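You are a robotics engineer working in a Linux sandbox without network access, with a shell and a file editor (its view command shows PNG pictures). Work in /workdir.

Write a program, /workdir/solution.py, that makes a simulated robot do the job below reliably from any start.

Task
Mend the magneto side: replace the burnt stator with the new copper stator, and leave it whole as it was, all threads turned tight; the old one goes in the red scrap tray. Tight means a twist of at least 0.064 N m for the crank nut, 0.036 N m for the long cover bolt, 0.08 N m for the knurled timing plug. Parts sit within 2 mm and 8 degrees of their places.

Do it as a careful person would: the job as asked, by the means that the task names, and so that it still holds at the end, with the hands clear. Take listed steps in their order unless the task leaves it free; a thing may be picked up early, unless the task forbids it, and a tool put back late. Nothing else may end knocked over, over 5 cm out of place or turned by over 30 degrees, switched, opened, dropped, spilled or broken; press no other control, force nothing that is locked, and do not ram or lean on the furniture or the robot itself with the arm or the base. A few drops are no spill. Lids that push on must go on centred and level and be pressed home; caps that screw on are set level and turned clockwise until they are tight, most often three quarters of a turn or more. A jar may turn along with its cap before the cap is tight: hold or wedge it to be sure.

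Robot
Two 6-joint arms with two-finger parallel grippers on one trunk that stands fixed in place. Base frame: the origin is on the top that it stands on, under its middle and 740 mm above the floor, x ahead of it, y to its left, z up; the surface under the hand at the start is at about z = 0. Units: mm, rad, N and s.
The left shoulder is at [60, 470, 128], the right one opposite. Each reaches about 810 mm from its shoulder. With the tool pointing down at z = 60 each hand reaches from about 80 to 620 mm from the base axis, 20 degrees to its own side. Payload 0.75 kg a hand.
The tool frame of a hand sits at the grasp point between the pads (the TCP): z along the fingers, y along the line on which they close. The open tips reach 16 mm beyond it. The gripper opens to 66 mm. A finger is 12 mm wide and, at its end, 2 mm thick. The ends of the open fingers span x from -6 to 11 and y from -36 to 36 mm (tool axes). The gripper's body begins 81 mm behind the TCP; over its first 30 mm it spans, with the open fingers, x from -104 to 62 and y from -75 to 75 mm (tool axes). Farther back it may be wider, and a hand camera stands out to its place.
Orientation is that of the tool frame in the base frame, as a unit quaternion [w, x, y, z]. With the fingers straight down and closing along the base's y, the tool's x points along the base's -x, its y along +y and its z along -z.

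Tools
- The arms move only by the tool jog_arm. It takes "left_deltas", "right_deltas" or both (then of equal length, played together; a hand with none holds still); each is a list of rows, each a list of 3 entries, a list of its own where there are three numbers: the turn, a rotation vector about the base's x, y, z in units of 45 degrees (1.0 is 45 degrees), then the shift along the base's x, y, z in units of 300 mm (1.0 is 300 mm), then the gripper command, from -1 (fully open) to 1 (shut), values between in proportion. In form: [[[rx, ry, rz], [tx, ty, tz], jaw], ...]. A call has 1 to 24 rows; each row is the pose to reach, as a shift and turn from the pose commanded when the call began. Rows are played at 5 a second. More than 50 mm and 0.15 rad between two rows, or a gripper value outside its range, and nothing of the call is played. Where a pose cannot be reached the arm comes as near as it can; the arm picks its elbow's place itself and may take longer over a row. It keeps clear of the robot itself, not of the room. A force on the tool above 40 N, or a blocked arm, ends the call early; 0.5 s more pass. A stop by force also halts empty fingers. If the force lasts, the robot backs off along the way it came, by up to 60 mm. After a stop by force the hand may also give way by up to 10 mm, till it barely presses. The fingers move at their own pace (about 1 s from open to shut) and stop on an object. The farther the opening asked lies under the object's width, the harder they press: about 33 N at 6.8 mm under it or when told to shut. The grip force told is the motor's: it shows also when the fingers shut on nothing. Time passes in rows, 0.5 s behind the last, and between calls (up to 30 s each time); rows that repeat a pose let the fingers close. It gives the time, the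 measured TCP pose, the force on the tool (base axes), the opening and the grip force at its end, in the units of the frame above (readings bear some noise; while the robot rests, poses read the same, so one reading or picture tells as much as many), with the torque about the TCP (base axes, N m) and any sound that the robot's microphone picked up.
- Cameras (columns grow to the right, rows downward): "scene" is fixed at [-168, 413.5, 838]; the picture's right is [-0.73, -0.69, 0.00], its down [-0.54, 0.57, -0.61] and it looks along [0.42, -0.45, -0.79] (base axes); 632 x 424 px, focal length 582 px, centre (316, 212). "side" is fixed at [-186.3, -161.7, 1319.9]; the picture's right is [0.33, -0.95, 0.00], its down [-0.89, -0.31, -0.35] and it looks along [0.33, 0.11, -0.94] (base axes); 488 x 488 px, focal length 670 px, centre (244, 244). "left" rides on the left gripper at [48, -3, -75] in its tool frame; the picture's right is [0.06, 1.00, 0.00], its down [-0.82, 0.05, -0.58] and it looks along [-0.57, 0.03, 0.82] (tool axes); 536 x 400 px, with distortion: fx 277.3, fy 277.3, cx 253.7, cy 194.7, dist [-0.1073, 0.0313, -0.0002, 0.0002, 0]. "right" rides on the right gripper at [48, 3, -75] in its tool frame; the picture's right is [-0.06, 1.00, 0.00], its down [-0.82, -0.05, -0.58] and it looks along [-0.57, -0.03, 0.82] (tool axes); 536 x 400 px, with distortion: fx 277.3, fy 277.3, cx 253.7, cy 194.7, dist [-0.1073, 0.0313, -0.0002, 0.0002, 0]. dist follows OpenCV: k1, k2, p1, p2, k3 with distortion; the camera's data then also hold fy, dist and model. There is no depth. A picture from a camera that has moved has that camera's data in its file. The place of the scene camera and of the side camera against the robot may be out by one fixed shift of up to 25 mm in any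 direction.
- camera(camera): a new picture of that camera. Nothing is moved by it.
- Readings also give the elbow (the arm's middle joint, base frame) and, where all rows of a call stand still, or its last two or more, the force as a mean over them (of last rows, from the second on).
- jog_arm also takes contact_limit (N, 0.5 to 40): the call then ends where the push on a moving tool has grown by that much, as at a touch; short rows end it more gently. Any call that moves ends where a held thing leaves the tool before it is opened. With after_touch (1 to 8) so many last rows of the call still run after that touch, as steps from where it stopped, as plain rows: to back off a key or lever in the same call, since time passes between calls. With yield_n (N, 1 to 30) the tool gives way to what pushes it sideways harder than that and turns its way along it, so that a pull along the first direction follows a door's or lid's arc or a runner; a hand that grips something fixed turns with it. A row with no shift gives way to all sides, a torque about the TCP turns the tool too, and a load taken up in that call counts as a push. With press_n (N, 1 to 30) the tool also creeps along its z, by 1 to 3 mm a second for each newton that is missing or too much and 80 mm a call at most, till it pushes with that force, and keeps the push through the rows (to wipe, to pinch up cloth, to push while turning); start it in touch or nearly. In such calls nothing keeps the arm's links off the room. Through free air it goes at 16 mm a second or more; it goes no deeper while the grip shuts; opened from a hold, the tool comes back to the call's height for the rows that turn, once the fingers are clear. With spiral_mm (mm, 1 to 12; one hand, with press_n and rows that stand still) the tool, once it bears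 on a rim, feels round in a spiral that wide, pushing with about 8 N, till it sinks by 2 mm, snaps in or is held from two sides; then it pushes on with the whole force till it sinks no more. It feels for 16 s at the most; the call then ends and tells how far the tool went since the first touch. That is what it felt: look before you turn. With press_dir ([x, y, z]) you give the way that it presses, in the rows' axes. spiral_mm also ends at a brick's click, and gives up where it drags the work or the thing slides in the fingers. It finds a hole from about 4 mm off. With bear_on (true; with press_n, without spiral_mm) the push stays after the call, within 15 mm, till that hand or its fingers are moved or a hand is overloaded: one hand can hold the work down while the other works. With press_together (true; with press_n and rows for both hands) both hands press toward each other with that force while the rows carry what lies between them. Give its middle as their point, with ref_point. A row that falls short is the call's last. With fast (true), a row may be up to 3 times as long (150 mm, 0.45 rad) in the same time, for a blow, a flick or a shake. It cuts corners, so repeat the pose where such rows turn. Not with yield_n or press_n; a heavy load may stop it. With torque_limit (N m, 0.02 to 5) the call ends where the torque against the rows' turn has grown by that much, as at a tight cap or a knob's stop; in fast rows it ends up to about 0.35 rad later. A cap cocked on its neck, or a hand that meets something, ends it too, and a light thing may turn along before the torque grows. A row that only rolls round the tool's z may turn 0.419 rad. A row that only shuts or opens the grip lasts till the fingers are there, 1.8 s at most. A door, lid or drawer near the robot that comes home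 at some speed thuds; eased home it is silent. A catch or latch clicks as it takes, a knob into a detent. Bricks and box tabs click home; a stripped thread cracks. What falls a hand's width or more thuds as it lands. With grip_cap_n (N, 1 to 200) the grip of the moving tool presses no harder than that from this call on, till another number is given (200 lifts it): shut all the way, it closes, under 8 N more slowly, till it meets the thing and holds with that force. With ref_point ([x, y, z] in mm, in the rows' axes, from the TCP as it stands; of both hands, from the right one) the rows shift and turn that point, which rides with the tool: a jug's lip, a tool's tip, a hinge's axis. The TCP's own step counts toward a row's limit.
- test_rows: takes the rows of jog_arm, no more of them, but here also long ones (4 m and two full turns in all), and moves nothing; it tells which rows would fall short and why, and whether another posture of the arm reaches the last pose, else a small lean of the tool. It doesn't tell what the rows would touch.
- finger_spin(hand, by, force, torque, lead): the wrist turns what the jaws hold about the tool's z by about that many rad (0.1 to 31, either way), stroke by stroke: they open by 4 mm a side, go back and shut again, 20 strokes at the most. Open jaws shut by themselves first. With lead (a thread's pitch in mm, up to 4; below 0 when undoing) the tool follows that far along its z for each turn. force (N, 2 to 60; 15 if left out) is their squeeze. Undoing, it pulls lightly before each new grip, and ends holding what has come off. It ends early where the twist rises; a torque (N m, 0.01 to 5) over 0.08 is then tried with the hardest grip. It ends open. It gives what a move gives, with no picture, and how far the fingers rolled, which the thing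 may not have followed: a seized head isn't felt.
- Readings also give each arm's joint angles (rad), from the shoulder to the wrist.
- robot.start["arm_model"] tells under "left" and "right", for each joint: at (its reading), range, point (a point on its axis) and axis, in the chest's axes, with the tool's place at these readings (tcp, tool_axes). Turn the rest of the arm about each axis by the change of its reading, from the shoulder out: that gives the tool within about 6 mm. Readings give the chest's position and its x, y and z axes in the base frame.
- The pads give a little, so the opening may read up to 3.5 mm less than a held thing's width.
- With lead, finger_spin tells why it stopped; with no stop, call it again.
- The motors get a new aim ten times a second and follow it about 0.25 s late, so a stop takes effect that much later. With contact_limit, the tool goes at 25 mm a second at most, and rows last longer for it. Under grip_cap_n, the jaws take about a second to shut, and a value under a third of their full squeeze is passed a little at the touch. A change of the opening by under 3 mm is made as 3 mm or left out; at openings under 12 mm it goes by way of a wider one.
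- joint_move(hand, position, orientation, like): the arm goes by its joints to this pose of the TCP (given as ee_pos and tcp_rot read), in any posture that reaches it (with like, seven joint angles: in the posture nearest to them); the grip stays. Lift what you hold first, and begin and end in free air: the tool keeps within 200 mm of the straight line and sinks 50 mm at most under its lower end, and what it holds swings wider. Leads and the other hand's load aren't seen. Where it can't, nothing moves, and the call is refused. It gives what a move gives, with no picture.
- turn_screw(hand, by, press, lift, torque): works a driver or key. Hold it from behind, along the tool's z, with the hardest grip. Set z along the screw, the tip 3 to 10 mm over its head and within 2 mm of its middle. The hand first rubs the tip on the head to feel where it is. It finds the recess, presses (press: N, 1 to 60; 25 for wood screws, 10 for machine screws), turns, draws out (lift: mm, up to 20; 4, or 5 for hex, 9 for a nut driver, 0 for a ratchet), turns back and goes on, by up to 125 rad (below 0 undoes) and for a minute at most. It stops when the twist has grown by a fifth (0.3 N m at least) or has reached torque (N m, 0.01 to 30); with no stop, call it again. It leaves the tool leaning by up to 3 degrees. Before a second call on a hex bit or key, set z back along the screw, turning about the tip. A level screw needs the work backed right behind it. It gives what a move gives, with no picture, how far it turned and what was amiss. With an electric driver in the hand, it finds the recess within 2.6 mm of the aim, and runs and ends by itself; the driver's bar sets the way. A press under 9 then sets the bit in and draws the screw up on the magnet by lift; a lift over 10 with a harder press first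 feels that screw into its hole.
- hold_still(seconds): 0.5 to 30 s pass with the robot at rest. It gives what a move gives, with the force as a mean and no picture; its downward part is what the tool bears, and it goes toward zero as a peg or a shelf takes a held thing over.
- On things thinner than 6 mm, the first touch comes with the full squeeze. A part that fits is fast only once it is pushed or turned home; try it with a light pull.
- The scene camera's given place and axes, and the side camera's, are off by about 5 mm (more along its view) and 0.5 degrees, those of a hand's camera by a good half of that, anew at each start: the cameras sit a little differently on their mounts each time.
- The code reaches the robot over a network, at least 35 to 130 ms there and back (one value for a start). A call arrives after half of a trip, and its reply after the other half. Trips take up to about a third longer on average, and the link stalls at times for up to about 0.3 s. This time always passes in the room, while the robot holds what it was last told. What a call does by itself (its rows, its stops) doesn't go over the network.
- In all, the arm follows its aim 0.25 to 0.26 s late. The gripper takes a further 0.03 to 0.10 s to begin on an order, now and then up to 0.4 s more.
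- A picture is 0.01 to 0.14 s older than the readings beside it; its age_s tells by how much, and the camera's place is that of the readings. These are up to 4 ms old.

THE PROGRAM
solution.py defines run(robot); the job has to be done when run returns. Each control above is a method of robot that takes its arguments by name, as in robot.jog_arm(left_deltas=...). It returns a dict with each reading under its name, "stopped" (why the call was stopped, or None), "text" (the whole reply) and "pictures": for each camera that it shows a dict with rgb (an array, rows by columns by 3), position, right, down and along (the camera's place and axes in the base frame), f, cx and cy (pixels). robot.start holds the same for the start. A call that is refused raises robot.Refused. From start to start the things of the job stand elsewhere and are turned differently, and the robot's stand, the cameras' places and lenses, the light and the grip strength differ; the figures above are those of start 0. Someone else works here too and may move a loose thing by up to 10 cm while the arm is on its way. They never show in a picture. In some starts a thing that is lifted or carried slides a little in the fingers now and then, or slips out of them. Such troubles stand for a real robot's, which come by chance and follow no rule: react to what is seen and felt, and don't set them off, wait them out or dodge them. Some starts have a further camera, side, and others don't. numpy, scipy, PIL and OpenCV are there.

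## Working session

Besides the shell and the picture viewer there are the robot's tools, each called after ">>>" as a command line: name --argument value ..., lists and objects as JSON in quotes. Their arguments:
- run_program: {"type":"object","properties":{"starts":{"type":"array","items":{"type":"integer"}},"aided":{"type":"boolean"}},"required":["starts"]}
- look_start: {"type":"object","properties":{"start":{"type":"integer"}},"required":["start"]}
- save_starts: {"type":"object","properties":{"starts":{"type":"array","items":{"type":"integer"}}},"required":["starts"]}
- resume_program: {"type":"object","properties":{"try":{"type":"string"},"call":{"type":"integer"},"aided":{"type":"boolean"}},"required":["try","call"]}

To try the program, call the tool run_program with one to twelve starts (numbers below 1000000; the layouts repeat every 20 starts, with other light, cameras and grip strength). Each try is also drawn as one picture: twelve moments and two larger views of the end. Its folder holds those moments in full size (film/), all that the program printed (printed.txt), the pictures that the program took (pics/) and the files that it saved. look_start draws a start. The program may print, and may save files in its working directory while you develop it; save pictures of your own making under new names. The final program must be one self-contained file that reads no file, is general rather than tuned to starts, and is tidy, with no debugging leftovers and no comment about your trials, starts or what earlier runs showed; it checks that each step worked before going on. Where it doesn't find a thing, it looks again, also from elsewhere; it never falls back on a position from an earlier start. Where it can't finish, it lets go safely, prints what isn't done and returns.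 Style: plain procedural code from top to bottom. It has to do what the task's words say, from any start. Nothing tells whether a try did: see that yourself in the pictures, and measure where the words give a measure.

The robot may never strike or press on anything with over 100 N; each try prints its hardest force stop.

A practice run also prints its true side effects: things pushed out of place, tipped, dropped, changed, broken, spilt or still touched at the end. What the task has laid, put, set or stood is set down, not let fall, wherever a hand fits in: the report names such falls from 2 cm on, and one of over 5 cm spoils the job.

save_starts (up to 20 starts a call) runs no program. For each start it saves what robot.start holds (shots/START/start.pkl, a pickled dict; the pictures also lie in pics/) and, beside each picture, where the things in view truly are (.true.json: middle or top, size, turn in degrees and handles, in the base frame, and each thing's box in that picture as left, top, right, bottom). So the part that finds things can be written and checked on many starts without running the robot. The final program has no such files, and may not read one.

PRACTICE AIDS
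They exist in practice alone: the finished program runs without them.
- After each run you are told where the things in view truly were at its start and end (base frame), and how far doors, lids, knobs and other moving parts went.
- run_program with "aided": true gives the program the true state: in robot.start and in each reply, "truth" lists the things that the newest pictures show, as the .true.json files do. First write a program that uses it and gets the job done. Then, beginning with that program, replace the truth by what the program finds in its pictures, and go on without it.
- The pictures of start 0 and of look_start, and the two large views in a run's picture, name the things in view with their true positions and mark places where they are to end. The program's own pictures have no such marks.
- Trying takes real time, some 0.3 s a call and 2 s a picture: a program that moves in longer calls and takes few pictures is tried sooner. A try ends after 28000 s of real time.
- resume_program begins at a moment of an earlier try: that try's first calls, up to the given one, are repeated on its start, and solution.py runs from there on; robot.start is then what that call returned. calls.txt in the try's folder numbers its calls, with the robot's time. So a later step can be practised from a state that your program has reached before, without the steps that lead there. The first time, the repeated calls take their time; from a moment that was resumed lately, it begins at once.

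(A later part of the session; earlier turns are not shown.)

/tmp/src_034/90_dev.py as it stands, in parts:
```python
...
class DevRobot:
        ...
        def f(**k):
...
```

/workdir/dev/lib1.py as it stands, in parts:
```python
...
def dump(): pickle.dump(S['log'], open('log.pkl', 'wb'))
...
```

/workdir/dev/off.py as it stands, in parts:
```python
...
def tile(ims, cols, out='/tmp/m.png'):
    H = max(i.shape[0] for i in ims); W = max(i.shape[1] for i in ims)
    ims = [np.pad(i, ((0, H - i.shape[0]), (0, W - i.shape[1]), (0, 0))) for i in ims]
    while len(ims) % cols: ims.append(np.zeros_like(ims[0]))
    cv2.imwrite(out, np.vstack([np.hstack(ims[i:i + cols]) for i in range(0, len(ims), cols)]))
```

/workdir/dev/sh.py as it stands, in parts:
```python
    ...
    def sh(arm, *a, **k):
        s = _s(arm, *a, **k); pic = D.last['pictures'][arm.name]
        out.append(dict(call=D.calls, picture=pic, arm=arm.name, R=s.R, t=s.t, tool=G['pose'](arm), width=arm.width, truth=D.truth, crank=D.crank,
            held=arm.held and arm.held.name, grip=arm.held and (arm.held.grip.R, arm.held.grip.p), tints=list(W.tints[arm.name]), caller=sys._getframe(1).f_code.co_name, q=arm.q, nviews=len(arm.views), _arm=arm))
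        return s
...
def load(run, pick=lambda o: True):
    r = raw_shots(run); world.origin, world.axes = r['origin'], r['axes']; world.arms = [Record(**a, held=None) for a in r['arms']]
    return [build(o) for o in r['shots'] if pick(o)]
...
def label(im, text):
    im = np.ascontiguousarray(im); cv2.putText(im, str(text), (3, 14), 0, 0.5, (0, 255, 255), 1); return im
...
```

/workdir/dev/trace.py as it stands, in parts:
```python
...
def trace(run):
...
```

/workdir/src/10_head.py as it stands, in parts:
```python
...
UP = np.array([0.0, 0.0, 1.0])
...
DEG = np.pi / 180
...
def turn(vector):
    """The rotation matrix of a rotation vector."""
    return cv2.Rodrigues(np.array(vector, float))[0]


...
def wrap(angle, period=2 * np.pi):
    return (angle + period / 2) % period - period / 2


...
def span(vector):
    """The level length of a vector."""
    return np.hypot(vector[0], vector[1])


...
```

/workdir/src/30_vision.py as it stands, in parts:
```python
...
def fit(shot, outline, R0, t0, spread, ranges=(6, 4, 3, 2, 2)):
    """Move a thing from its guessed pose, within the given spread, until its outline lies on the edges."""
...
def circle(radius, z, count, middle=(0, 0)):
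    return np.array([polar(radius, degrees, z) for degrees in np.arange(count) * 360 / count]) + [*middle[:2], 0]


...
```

```bash
cd /workdir; cat > /tmp/w/a1.py <<'E'
exec(open('/workdir/dev/sh.py').read())
def askew(o):
    c=[t for t in o['truth'] if 'domed' in t['name']]
    return c and o['held'] is None and c[0]['tilt']>=2 and c[0]['centre'][2]>90
S=[]
for run in ['038_start117','036_start114','037_start101','037_start104','037_start106','037_start113','037_start114','037_start117','037_start118','038_start104']:
    for s in load(run,askew):
        c=[t for t in s.truth if 'domed' in t['name']][0]; pl=[t for t in s.truth if 'plug' in t['name']]
        s.run=run; S.append(s); print(run,s.call,s.caller,s.t.round(),np.array(c['centre'])-s.crank,wrap(c['yaw']+90,360),c['tilt'],pl and np.array(pl[0]['centre'])-s.crank)
for s in S: s.arm=None
pickle.dump(S,open('/tmp/w/askew.pkl','wb'))
E
python /tmp/w/a1.py
```

```text
038_start117 476 lies_at [-35.  25. 274.] [  1.  16. 100.] 0.0 7 [  2.   3. 135.]
038_start117 478 look_at [-25. -76. 309.] [  1.  16. 100.] 0.0 7 [  2.   3. 135.]
038_start117 480 look_at [-68.  42. 309.] [  1.  16. 100.] 0.0 7 [  2.   3. 135.]
038_start117 483 look_at [ 89. -33. 368.] [  1.  16. 100.] 0.0 7 [  2.   3. 135.]
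038_start117 485 run [-12. -39. 274.] [  1.  16. 100.] 0.0 7 [  2.   3. 135.]
038_start117 488 run [-12. -38. 239.] [  1.  16. 100.] 0.0 7 [  2.   3. 135.]
036_start114 727 look_at [-32.  72. 308.] [  1.   7. 101.] 8.0 5 [  3.  -4. 136.]
036_start114 729 look_at [-89. -37. 366.] [  1.   7. 101.] 8.0 5 [  3.  -4. 136.]
036_start114 732 look_at [ 86.  37. 366.] [  1.   7. 101.] 8.0 5 [  3.  -4. 136.]
036_start114 736 look_at [ 48. 225. 316.] [  1.   7. 101.] 8.0 5 [  3.  -4. 136.]
036_start114 739 look_at [ 27. 207. 317.] [  1.   7. 101.] 8.0 5 [  3.  -4. 136.]
036_start114 741 look_at [-113.  224.  316.] [  1.   7. 101.] 8.0 5 [  3.  -4. 136.]
036_start114 743 look_at [-170.   82.  317.] [  1.   7. 101.] 8.0 5 [  3.  -4. 136.]
036_start114 746 look_at [-106.  -24.  302.] [  1.   7. 101.] 8.0 5 [  3.  -4. 136.]
036_start114 748 look_at [ 20.  -6. 287.] [  1.   7. 101.] 8.0 5 [  3.  -4. 136.]
036_start114 751 sight_engine [-25.  36. 264.] [  1.   7. 101.] 8.0 5 [  3.  -4. 136.]
036_start114 768 sight_engine [-25.  35. 264.] [  1.   7. 101.] 8.0 5 [  3.  -5. 136.]
036_start114 786 sight_engine [-25.  36. 263.] [  1.   7. 101.] 7.0 5 [  3.  -5. 136.]
036_start114 796 look_at [-32.  74. 307.] [  1.   6. 101.] 7.0 5 [  3.  -5. 136.]
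036_start114 798 look_at [-83. -46. 366.] [  1.   6. 101.] 7.0 5 [  3.  -5. 136.]
036_start114 801 look_at [ 85.  41. 367.] [  1.   6. 101.] 7.0 5 [  3.  -5. 136.]
036_start114 805 look_at [ 47. 227. 318.] [  1.   6. 101.] 7.0 5 [  3.  -5. 136.]
036_start114 808 look_at [ 26. 207. 317.] [  1.   6. 101.] 7.0 5 [  3.  -5. 136.]
036_start114 810 look_at [-114.  226.  319.] [  1.   6. 101.] 7.0 5 [  3.  -5. 136.]
036_start114 812 look_at [-171.   84.  317.] [  1.   6. 101.] 7.0 5 [  3.  -5. 136.]
036_start114 815 look_at [-105.  -32.  307.] [  1.   6. 101.] 7.0 5 [  3.  -5. 136.]
036_start114 817 look_at [ 19.  -4. 284.] [  1.   6. 101.] 7.0 5 [  3.  -5. 136.]
037_start101 643 lies_at [-35.  26. 277.] [ 0. 11. 99.] -2.0 4 [  3.   2. 135.]
037_start101 646 sight_engine [-35.  28. 268.] [ 0. 11. 99.] -2.0 4 [  3.   2. 135.]
037_start101 758 lies_at [-37.  27. 276.] [  0.  11. 100.] -3.0 4 [  2.   1. 135.]
037_start101 761 sight_engine [-37.  27. 268.] [  0.  11. 100.] -3.0 4 [  2.   1. 135.]
037_start101 941 lies_at [-37.  25. 277.] [  2.   7. 101.] -7.0 5 [  2.  -4. 136.]
037_start104 299 lies_at [-44.  16. 272.] [ 0. 12. 99.] -2.0 4 [  3.   4. 135.]
037_start104 302 sight_engine [-40.  18. 262.] [ 0. 12. 99.] -2.0 4 [  3.   4. 135.]
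037_start106 492 lies_at [-48. -23. 278.] [  1.  11. 101.] -2.0 2 [  3.   1. 136.]
037_start106 495 sight_engine [-46. -21. 270.] [  1.  11. 101.] -2.0 2 [  3.   1. 136.]
037_start106 522 sight_engine [-46. -22. 271.] [ 1. 11. 99.] -2.0 3 [  3.   1. 135.]
037_start106 549 sight_engine [-45. -20. 267.] [ 0. 11. 99.] -1.0 4 [  3.   2. 135.]
037_start113 276 lies_at [-33.  33. 281.] [ 1. 10. 99.] -1.0 4 [  4.   1. 135.]
037_start113 279 sight_engine [-32.  31. 270.] [ 1. 10. 99.] -1.0 4 [  4.   1. 135.]
037_start114 376 lies_at [-43.  19. 267.] [-1.  9. 99.] 2.0 3 [ -2.  -1. 135.]
037_start114 379 sight_engine [-34.  28. 265.] [-1.  9. 99.] 2.0 3 [ -2.  -1. 135.]
037_start114 397 sight_engine [-34.  28. 263.] [-1. 10. 99.] 2.0 4 [ -2.   1. 135.]
037_start114 420 sight_engine [-34.  27. 264.] [-1. 10. 99.] 2.0 4 [ -2.   1. 135.]
037_start117 477 lies_at [-34.  26. 273.] [  0.  14. 100.] -3.0 7 [  0.   1. 135.]
037_start117 480 sight_engine [-37.  25. 263.] [  0.  14. 100.] -3.0 7 [  0.   1. 135.]
037_start117 500 sight_engine [-37.  24. 266.] [  0.  13. 100.] -3.0 7 [  0.   0. 135.]
037_start117 521 sight_engine [-36.  25. 265.] [  0.  14. 100.] -3.0 7 [  1.   1. 135.]
037_start118 394 lies_at [-46.  15. 273.] [ -3.  10. 100.] 2.0 3 [ -3.   1. 136.]
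037_start118 397 sight_engine [-46.  14. 262.] [ -3.  10. 100.] 2.0 3 [ -3.   1. 136.]
037_start118 424 sight_engine [-47.  14. 265.] [ -3.  10. 100.] 2.0 3 [ -3.   1. 136.]
037_start118 451 sight_engine [-47.  13. 264.] [ -3.  10. 100.] 2.0 3 [ -3.   1. 136.]038_start117:1641: RuntimeWarning: invalid value encountered in arccos
038_start104:1641: RuntimeWarning: invalid value encountered in arccos
```

```bash
cd /workdir; cat > /tmp/w/a2.py <<'E'
exec(open('/workdir/dev/sh.py').read())
S=pickle.load(open('/tmp/w/askew.pkl','rb'))
pick=[s for s in S if (s.run[-3:],s.call) in (('117',478),('117',485),('114',727),('114',732),('117',488),('101',941))]
tile([label(cv2.resize(s.rgb[:,:,::-1],None,fx=1.15,fy=1.15,interpolation=cv2.INTER_CUBIC),s.call) for s in pick],3)
E
python /tmp/w/a2.py
```

```text
(no output)
```

View /tmp/m.png

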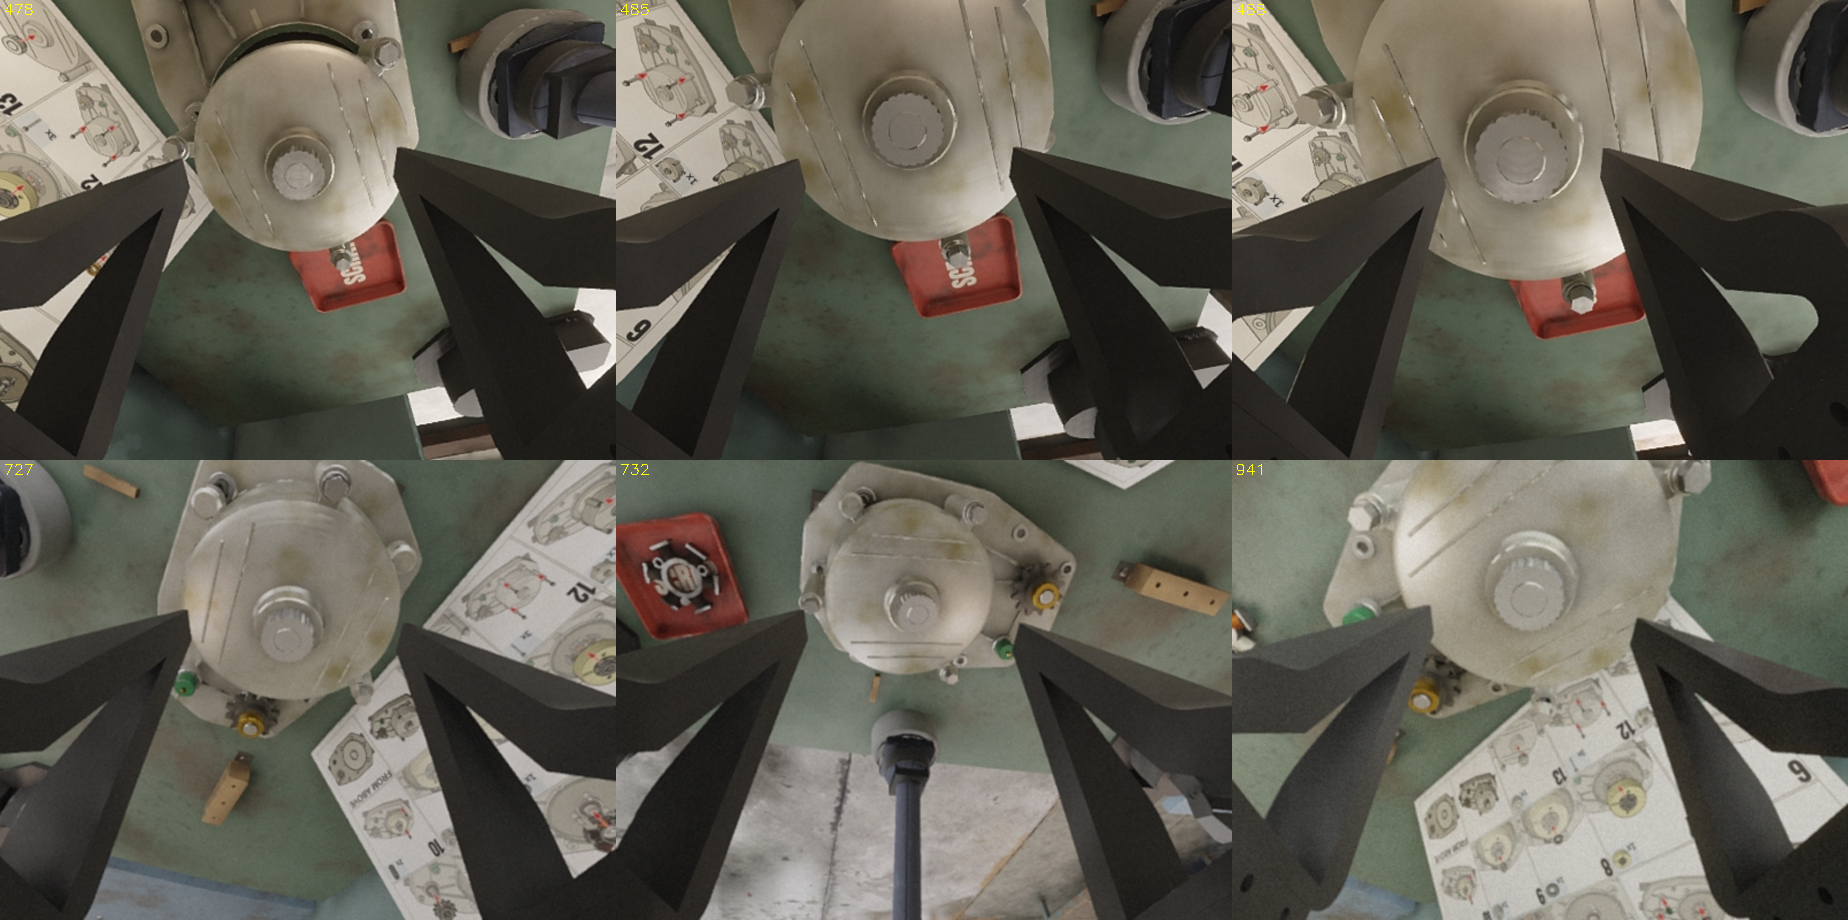

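```bash
cd /workdir; cat > /tmp/w/a3.py <<'E'
exec(open('/workdir/dev/sh.py').read())
S=pickle.load(open('/tmp/w/askew.pkl','rb'))
def leaning_cover(shot):
    top=79*UP; fits=[]
    for lean in [np.zeros(3)]+list(circle(5*DEG,0,6)):
      for off in [np.zeros(3)]+list(circle(3.5,0,4)):
        R=turn(lean)
        fits.append(fit(shot,cover_outline,R,off+(65+79)*UP-R@top,[3,3,3,.05,.05,1e-3],(6,4,3,2,2)))
    return max(fits,key=lambda f:f.count)
for s in S:
    if s.caller=='look_at' and span(s.t)>110: continue
    c=[t for t in s.truth if 'domed' in t['name']][0]; pl=[t for t in s.truth if 'plug' in t['name']][0]
    t0=time.time(); f=leaning_cover(s)
    print(s.run[2:],s.call,s.caller[:5],int(s.t[2]),(f.t+70*f.R[:,2]-(np.array(pl['centre'])-s.crank)).round(1),'tilt %.1f'%(np.arccos(f.R[2,2])/DEG),c['tilt'],f.count,round(f.share,2),round(time.time()-t0,1))
E
python /tmp/w/a3.py; grep -h " hold cover" runs/03[678]*/log.txt | sed 's/\[[^]]*\]//g' | awk '{print int($3*10)/10}' | sort | uniq -c
```

```text
8_start117 476 lies_ 274 [-0.1 -0.1  0.4] tilt 7.1 7 56 0.92 0.4
8_start117 478 look_ 308 [-0.5 -1.1  2.1] tilt 6.6 7 74 0.95 0.4
8_start117 480 look_ 309 [0.1 0.1 0.6] tilt 7.2 7 59 0.88 0.4
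8_start117 483 look_ 367 [ 0.5 -0.1  2. ] tilt 7.1 7 64 0.83 0.4
8_start117 485 run 273 [-0.1  0.1  0.6] tilt 7.0 7 58 0.97 0.4
8_start117 488 run 239 [-0.1  0.   0.5] tilt 6.9 7 54 0.96 0.4
6_start114 727 look_ 307 [-0.1 -0.5 -0.3] tilt 4.8 5 57 0.84 0.4
6_start114 729 look_ 366 [-0.2 -0.7  0.3] tilt 4.6 5 68 0.93 0.4
6_start114 732 look_ 366 [ 0.  -0.4 -1.1] tilt 5.5 5 56 0.78 0.4
6_start114 746 look_ 302 [ 0.2 -1.1  0. ] tilt 5.4 5 23 0.92 0.3
6_start114 748 look_ 286 [-0.4 -1.6 -0.5] tilt 6.5 5 15 1.0 0.3
6_start114 751 sight 263 [-1.   1.7 -1.2] tilt 2.8 5 45 0.73 0.4
6_start114 768 sight 264 [-1.   2.1 -0.7] tilt 3.1 5 43 0.69 0.4
6_start114 786 sight 262 [-1.   1.8 -0.7] tilt 3.4 5 40 0.65 0.4
6_start114 796 look_ 306 [ 0.1  0.2 -0.2] tilt 4.7 5 59 0.88 0.4
6_start114 798 look_ 366 [ 0.1 -0.3  0.4] tilt 4.6 5 73 0.96 0.4
6_start114 801 look_ 367 [ 0.  -0.3 -1.3] tilt 5.8 5 57 0.8 0.4
6_start114 815 look_ 306 [ 1.5 -1.8  0.5] tilt 7.1 5 20 0.83 0.3
6_start114 817 look_ 284 [ 1.   2.9 -1.3] tilt 0.7 5 16 1.0 0.3
7_start101 643 lies_ 276 [0.3 0.1 0.1] tilt 4.2 4 48 0.8 0.4
7_start101 646 sight 267 [ 0.2  0.4 -0. ] tilt 4.1 4 53 0.88 0.4
7_start101 758 lies_ 276 [-0.5  0.2  0.4] tilt 3.7 4 56 0.9 0.4
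7_start101 761 sight 268 [-0.5 -0.1  0.1] tilt 3.7 4 56 0.92 0.4
7_start101 941 lies_ 276 [0.1 5.7 0.9] tilt 1.4 5 45 0.73 0.4
7_start104 299 lies_ 272 [ 0.2 -0.5  0.1] tilt 3.8 4 56 0.9 0.4
7_start104 302 sight 262 [ 0.2 -0.4 -0.1] tilt 3.8 4 57 0.95 0.4
7_start106 492 lies_ 277 [-0.6  0.   0.5] tilt 2.5 2 59 0.92 0.4
7_start106 495 sight 269 [-0.4  0.1  0.6] tilt 2.5 2 57 0.89 0.4
7_start106 522 sight 270 [0.1 0.6 0.4] tilt 3.5 3 59 0.92 0.4
7_start106 549 sight 267 [0.  0.2 0.3] tilt 3.7 4 59 0.92 0.4
7_start113 276 lies_ 280 [-0.5  0.3  0.5] tilt 4.0 4 57 0.92 0.4
7_start113 279 sight 269 [-0.8  0.2  0.2] tilt 3.7 4 56 0.92 0.4
7_start114 376 lies_ 267 [0.2 0.5 0. ] tilt 3.5 3 53 0.88 0.4
7_start114 379 sight 265 [0.1 0.4 0.2] tilt 3.4 3 52 0.87 0.4
7_start114 397 sight 263 [ 0.2 -0.1  0.2] tilt 3.5 4 53 0.9 0.4
7_start114 420 sight 263 [-0.2 -0.2  0.2] tilt 3.6 4 50 0.85 0.4
7_start117 477 lies_ 272 [ 0.3 -0.4  0.6] tilt 6.8 7 55 0.89 0.4
7_start117 480 sight 263 [ 0.1 -0.5  0.5] tilt 6.9 7 52 0.85 0.4
7_start117 500 sight 265 [-0.  -0.2  0.7] tilt 6.8 7 55 0.9 0.4
7_start117 521 sight 264 [-0.6 -0.   0.5] tilt 6.8 7 50 0.82 0.4
7_start118 394 lies_ 273 [-0.1 -0.2  0.3] tilt 2.6 3 59 0.95 0.4
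7_start118 397 sight 262 [ 0.1 -0.1  0.3] tilt 2.6 3 57 0.93 0.4
7_start118 424 sight 264 [0.5 0.1 0.1] tilt 2.3 3 57 0.92 0.4
7_start118 451 sight 264 [0.8 0.3 0.2] tilt 2.4 3 57 0.92 0.4
      1 0.2
      2 0.3
      7 0.4
      4 0.5
     18 0.7
     77 0.8
     71 0.9
      3 1
```

```bash
cd /workdir; sed -n '/cycle 16/,/cycle 17/p' runs/038_start118/log.txt | cut -c1-170; cat dev/rd.py; for n in flywheel "copper stator" nut washer; do echo $n; grep -h " hold $n" runs/03[56]*/log.txt | sed "s/hold $n//; s/\[[^]]*\]//g" | awk '{printf "%s ", $1}'; echo; done
```

```text
[819 1196] == cycle 16 up 0 down 1 bench False askew False
[822 1198] sight right 24 146 0.84 [ 0.4   0.39 -0.04] [-0.08 -0.05 -0.12]
[826 1204] shut cover 27.8 [  2.6   -0.21 144.99] T[-1, 9, 94] y0 t0
[826 1204]  before (0.0 0.0 -0.0) y0.0 tnan [-1, 9, 94] y0 t0 | [-68, -42, 94] y-126 t0 | [-3, 80, 94] y169 t0 | [71, -37, 94] y-40 t0 | [0, 1, 130] y0 t0 |
[827 1205]  up (-1.1 0.0 11.3) y0.1 t0.1 [-1, 9, 101] y0 t1 | [-67, -43, 94] y-126 t1 | [-2, 80, 94] y169 t1 | [71, -38, 97] y-40 t1 | [-1, 1, 137] y0 t1 |
[828 1206] UP0 (-0.0 1.2 30.9) y0.0 t0.3 [0, 10, 121] y0 t1 | [-66, -42, 113] y-126 t1 | [-1, 81, 115] y169 t1 | [72, -37, 116] y-40 t1 | [0, 2, 157] y0 t1 |
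[829 1206]  hold cover [-1.79  0.59  3.76] [-0.42 -1.09 -0.1 ] 0.93 0.5 T[0, 10, 121] y0 t1
[832 1211] lifted cover [  2.25  -0.13 218.95] T[0, 10, 164] y0 t2
[840 1223] down cover 1.1 T[251, -260, 34] y0 t0
[847 1232]  guess cover 0.91 [ 252.62 -269.22    0.75] 0.0 0.96 0.96 True 0.0
[847 1232] found cover [ 252.62 -269.22    0.75] 0.0 T[251, -260, 34] y0 t0
[850 1237]  again [-0.09 -0.52  0.57] -0.2 1.0 0.75
[854 1241]  again [ 0.05 -0.12 -0.03] -0.3 0.95 0.63
[857 1245] shut cover 27.8 [ 254.13 -270.35   87.05] T[250, -261, 34] y0 t0
[858 1245]  hold cover [-0.82  0.1   0.61] [-0.   -0.05 -0.1 ] 0.91 0.51 T[250, -261, 34] y0 t0
[862 1253]  hold cover [-0.23  0.17  0.31] [-0.42 -0.3  -0.  ] 0.85 0.48 T[-2, 9, 166] y0 t1
[877 1274]  dn (1.2 3.7 14.3) y0.2 t0.6 [0, 12, 108] y0 t0 | [-67, -39, 101] y-125 t0 | [-2, 83, 102] y169 t0 | [71, -34, 102] y-39 t0 | [1, 4, 144] y0 t0 |
[878 1275] DOWN1 (0.4 -0.6 7.7) y0.2 t0.9 [-1, 9, 102] y0 t2 | [-68, -42, 96] y-124 t4 | [-3, 79, 97] y169 t2 | [70, -37, 96] y-38 t4 | [0, -1, 137] y0 t2 |
[878 1275]  force [-4.1, -17.2, -9.5]
[882 1282] END T[-1, 9, 94] y0 t0 T[71, -37, 94] y-55 t0 T[-3, 80, 94] y-152 t0 T[-68, -42, 94] y-128 t0 T[0, 0, 130] y1 t0
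[883 1282]  lies cover [-0.52 -0.48  0.23] [ 0.07 -0.09  0.5 ] 0.86 0.67 T[-1, 9, 94] y0 t0
[883 1282] == cycle 17 up 1 down 2 bench False askew False
import sys,pickle,numpy as np
np.set_printoptions(precision=1,suppress=True,linewidth=200)
run,arm,a,b=sys.argv[1],sys.argv[2],int(sys.argv[3]),int(sys.argv[4]); name=sys.argv[5] if len(sys.argv)>5 else None
with open(f'/workdir/runs/{run}/rec.pkl','rb') as f:
    for i in range(b+1):
        try: n,k,r=pickle.load(f)
        except EOFError: break
        if i>=a and 'refused' not in r:
            t=[(np.round(t['centre']).astype(int).tolist(),round(t['yaw']),round(t['tilt'])) for t in r.get('truth',[]) if name and name in t['name'] and 'centre' in t]
            if arm+'_ee_pos' in r: print(i,n,len(k.get(arm+'_deltas',[])),r['clock'],np.array(r[arm+'_ee_pos']),'F',np.array(r[arm+'_force']),'w',r[arm+'_grip_width'],r[arm+'_grip_force'],(r['stopped'] or '')[:40],*t)
            else: print(i,n,*t)
flywheel
0.94 0.94 0.91 0.91 0.9 0.78 0.81 0.85 0.82 0.74 0.72 0.88 0.89 0.71 0.75 0.8 0.78 0.96 0.71 0.9 0.89 0.86 0.92 0.84 0.86 0.8 0.86 0.83 0.83 0.84 0.89 0.89 0.81 0.81 0.82 0.85 
copper stator
0.64 0.59 0.68 0.6 0.6 0.6 0.66 0.64 0.69 0.54 0.71 0.5 0.62 0.62 0.64 0.6 0.66 0.65 0.66 0.51 0.67 0.66 0.59 0.55 0.66 0.61 0.72 0.57 0.65 0.61 0.76 0.58 0.61 0.55 0.62 0.55 0.65 0.65 
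nut
0.71 0.95 0.86 1.0 0.95 1.0 1.0 0.83 1.0 1.0 0.93 0.81 1.0 1.0 1.0 0.71 1.0 0.77 
washer
0.84 0.81 0.93 0.67 0.81 0.78 0.75 0.62 0.89 0.82 0.73 0.89 0.86 0.69 0.82 0.8 0.75 0.8 
```

```bash
cd /workdir; python dev/rd.py 038_start118 right 862 878 domed; cat dev/trace.py | head -30
```

```text
862 camera ([193, 19, 166], -90, 1)
863 jog_arm 4 1254.5 [198.    8.6 165.6] F [ 5.5 21.1 -3.2] w 27.8 33.4  ([194, 19, 115], -90, 0)
864 jog_arm 4 1255.9 [198.3   8.9 167.3] F [ 2.5 10.  -6.2] w 27.8 33.1  ([194, 20, 117], -90, 0)
865 jog_arm 3 1257.1 [198.1   8.8 155.6] F [ 5.5 19.4 -1.5] w 27.8 33.1  ([194, 20, 105], -90, 0)
866 jog_arm 4 1258.5 [198.1   8.7 155.9] F [ 2.4 10.  -5.2] w 27.8 33.3  ([194, 20, 106], -90, 0)
867 jog_arm 4 1259.9 [197.3   8.6 156.6] F [ 1.   4.5 -6.9] w 27.8 32.8  ([193, 20, 106], -90, 0)
868 jog_arm 4 1261.3 [197.3   8.5 156.8] F [-0.9 -5.  -9.1] w 27.8 32.7  ([193, 20, 107], -90, 0)
869 jog_arm 4 1262.7 [197.3   8.6 156.9] F [ 1.1  1.7 -6.4] w 27.8 33.7  ([193, 20, 107], -90, 0)
870 jog_arm 4 1264.1 [197.4   8.6 157. ] F [-1.  -2.8 -7.8] w 27.8 33.1  ([194, 20, 107], -90, 0)
871 jog_arm 4 1265.5 [197.5   8.6 157.1] F [-0.6 -1.2 -7.6] w 27.8 33.1  ([194, 20, 107], -90, 0)
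872 jog_arm 4 1266.9 [198.6   7.5 157.8] F [ -4.5 -12.8 -12.2] w 27.8 32.8  ([195, 18, 107], -90, 1)
873 jog_arm 4 1268.3 [198.7   7.7 158.5] F [ -4.4 -11.8 -12. ] w 27.8 32.6  ([195, 19, 108], -90, 1)
874 jog_arm 4 1269.8 [198.8   7.9 158.8] F [ -3.  -10.8 -10.4] w 27.8 33.4  ([195, 19, 109], -90, 1)
875 jog_arm 4 1271.2 [198.8   8.  159. ] F [ -3.5  -9.5 -10.4] w 27.8 32.9  ([195, 19, 109], -90, 0)
876 jog_arm 4 1272.6 [198.9   8.1 161. ] F [ -4.3 -14.8 -11.8] w 27.8 33.0  ([195, 19, 111], -90, 0)
877 jog_arm 4 1274.0 [198.9  10.9 158.3] F [ 5.4 16.8 -2.6] w 27.8 33.2  ([195, 22, 108], -90, 0)
878 jog_arm 4 1275.4 [198.    6.  151.6] F [ -4.1 -17.2  -9.5] w 27.8 32.8  ([194, 19, 102], -90, 2)
"""replay a run with its own program; keep after each call the believed tool and held-part pose"""
import pickle, os, sys, numpy as np
def trace(run):
    os.makedirs('/tmp/trace', exist_ok=True); cache = f'/tmp/trace/{run}.pkl'
    if os.path.exists(cache): return pickle.load(open(cache, 'rb'))
    G = {}; exec(compile(open(f'/workdir/runs/{run}/solution.py').read(), run, 'exec'), G)
    out = []; D = G['DEV']; D.out = open('/dev/null', 'w'); W = G['world']; _t = G['take_readings']
    def tr(reply):
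        _t(reply); f = sys._getframe(1); stack = []
        while f: stack.append(f.f_code.co_name); f = f.f_back
        row = dict(call=D.calls, stack=stack[1:-4], stopped=reply.get('stopped'), truth=D.truth, crank=D.crank)
        for a in W.arms:
            p, R = G['pose'](a); row[a.name] = dict(p=p, R=R, q=a.q.copy(), aim=getattr(a, 'aim', None), width=a.width, force=reply[a.name + '_force'], held=a.held and a.held.name, grip=a.held and (a.held.grip.R, a.held.grip.p))
        out.append(row)
    G['take_readings'] = tr
    try: G['real_run'](G['DevRobot'](None, (run, 10**6)))
    except G['DevEnd']: pass
    pickle.dump(out, open(cache, 'wb')); return out
if __name__ == '__main__':
    for r in sys.argv[1:]: trace(os.path.basename(r))
```

```bash
cd /workdir; cat > /tmp/w/s1.py <<'E'
import pickle,glob,collections,sys,numpy as np
sys.path.insert(0,'/workdir/dev'); from trace import trace
import os
H=collections.defaultdict(list)
for r in sys.argv[1:]:
    r=os.path.basename(r); T=trace(r); n=0; who=None
    for x in T:
        if 'settle' in x['stack']:
            n+=1; st=[s for s in x['stack'][x['stack'].index('settle')+1:] if s!='go']; who=st[0]; held=x['left']['held'] or x['right']['held']
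        elif n:
            H[who,held].append(n)
            if n>=12: print(r,x['call'],who,held)
            n=0
for k,v in sorted(H.items(),key=str): print(k,len(v),np.bincount(v))
E
python /tmp/w/s1.py runs/036_* runs/035_*
```

```text
036_start108 134 take_head None
036_start108 531 grip_loose None
036_start108 897 take_head None
036_start110 390 grip_mounted None
036_start113 802 take_head None
036_start119 189 take_head None
036_start119 768 take_head None
036_start119 935 take_head None
036_start127 833 take_head None
036_start127 849 take_head None
035_start100 435 thread_on copper stator
035_start100 697 take_head None
035_start100 833 take_head None
035_start100 855 take_head None
035_start100 868 take_head None
035_start100 890 take_head None
035_start100 903 take_head None
035_start101 391 grip_loose None
035_start101 748 take_head None
035_start101 785 take_head None
035_start106 706 take_head None
035_start106 745 take_head None
035_start106 761 take_head None
035_start107 764 take_head None
035_start107 867 take_head None
Stopped because there is no room on the bench for the cover. Not done: survey the bench; undo the cover bolts; take off the cover; take off the crank nut; take off the washer; take off the flywheel; put the burnt stator in the scrap tray; fit the copper stator; refit the flywheel; refit the washer; refit and tighten the crank nut; refit the cover; tighten the cover bolts; tighten the timing plug
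('deliver', None) 7 [0 1 1 3 2]
('grip_loose', None) 97 [ 0 30 15 12 14  8  4  4  4  1  3  0  2]
('grip_mounted', None) 100 [ 0 30 22 20  8  7  5  2  3  2  0  0  1]
('take_head', None) 1080 [  0 652 156 104  58  31  18  15  12   8   3   2  21]
('thread_on', 'copper stator') 24 [0 8 2 4 0 2 2 2 1 2 0 0 1]
('thread_on', 'cover') 28 [ 0 10  6  3  4  1  2  0  1  0  1]
('thread_on', 'flywheel') 17 [0 8 4 1 0 1 0 0 2 1]
('thread_on', 'nut') 21 [0 8 4 5 0 2 1 1]
('thread_on', 'washer') 16 [0 5 4 5 1 0 1]
```

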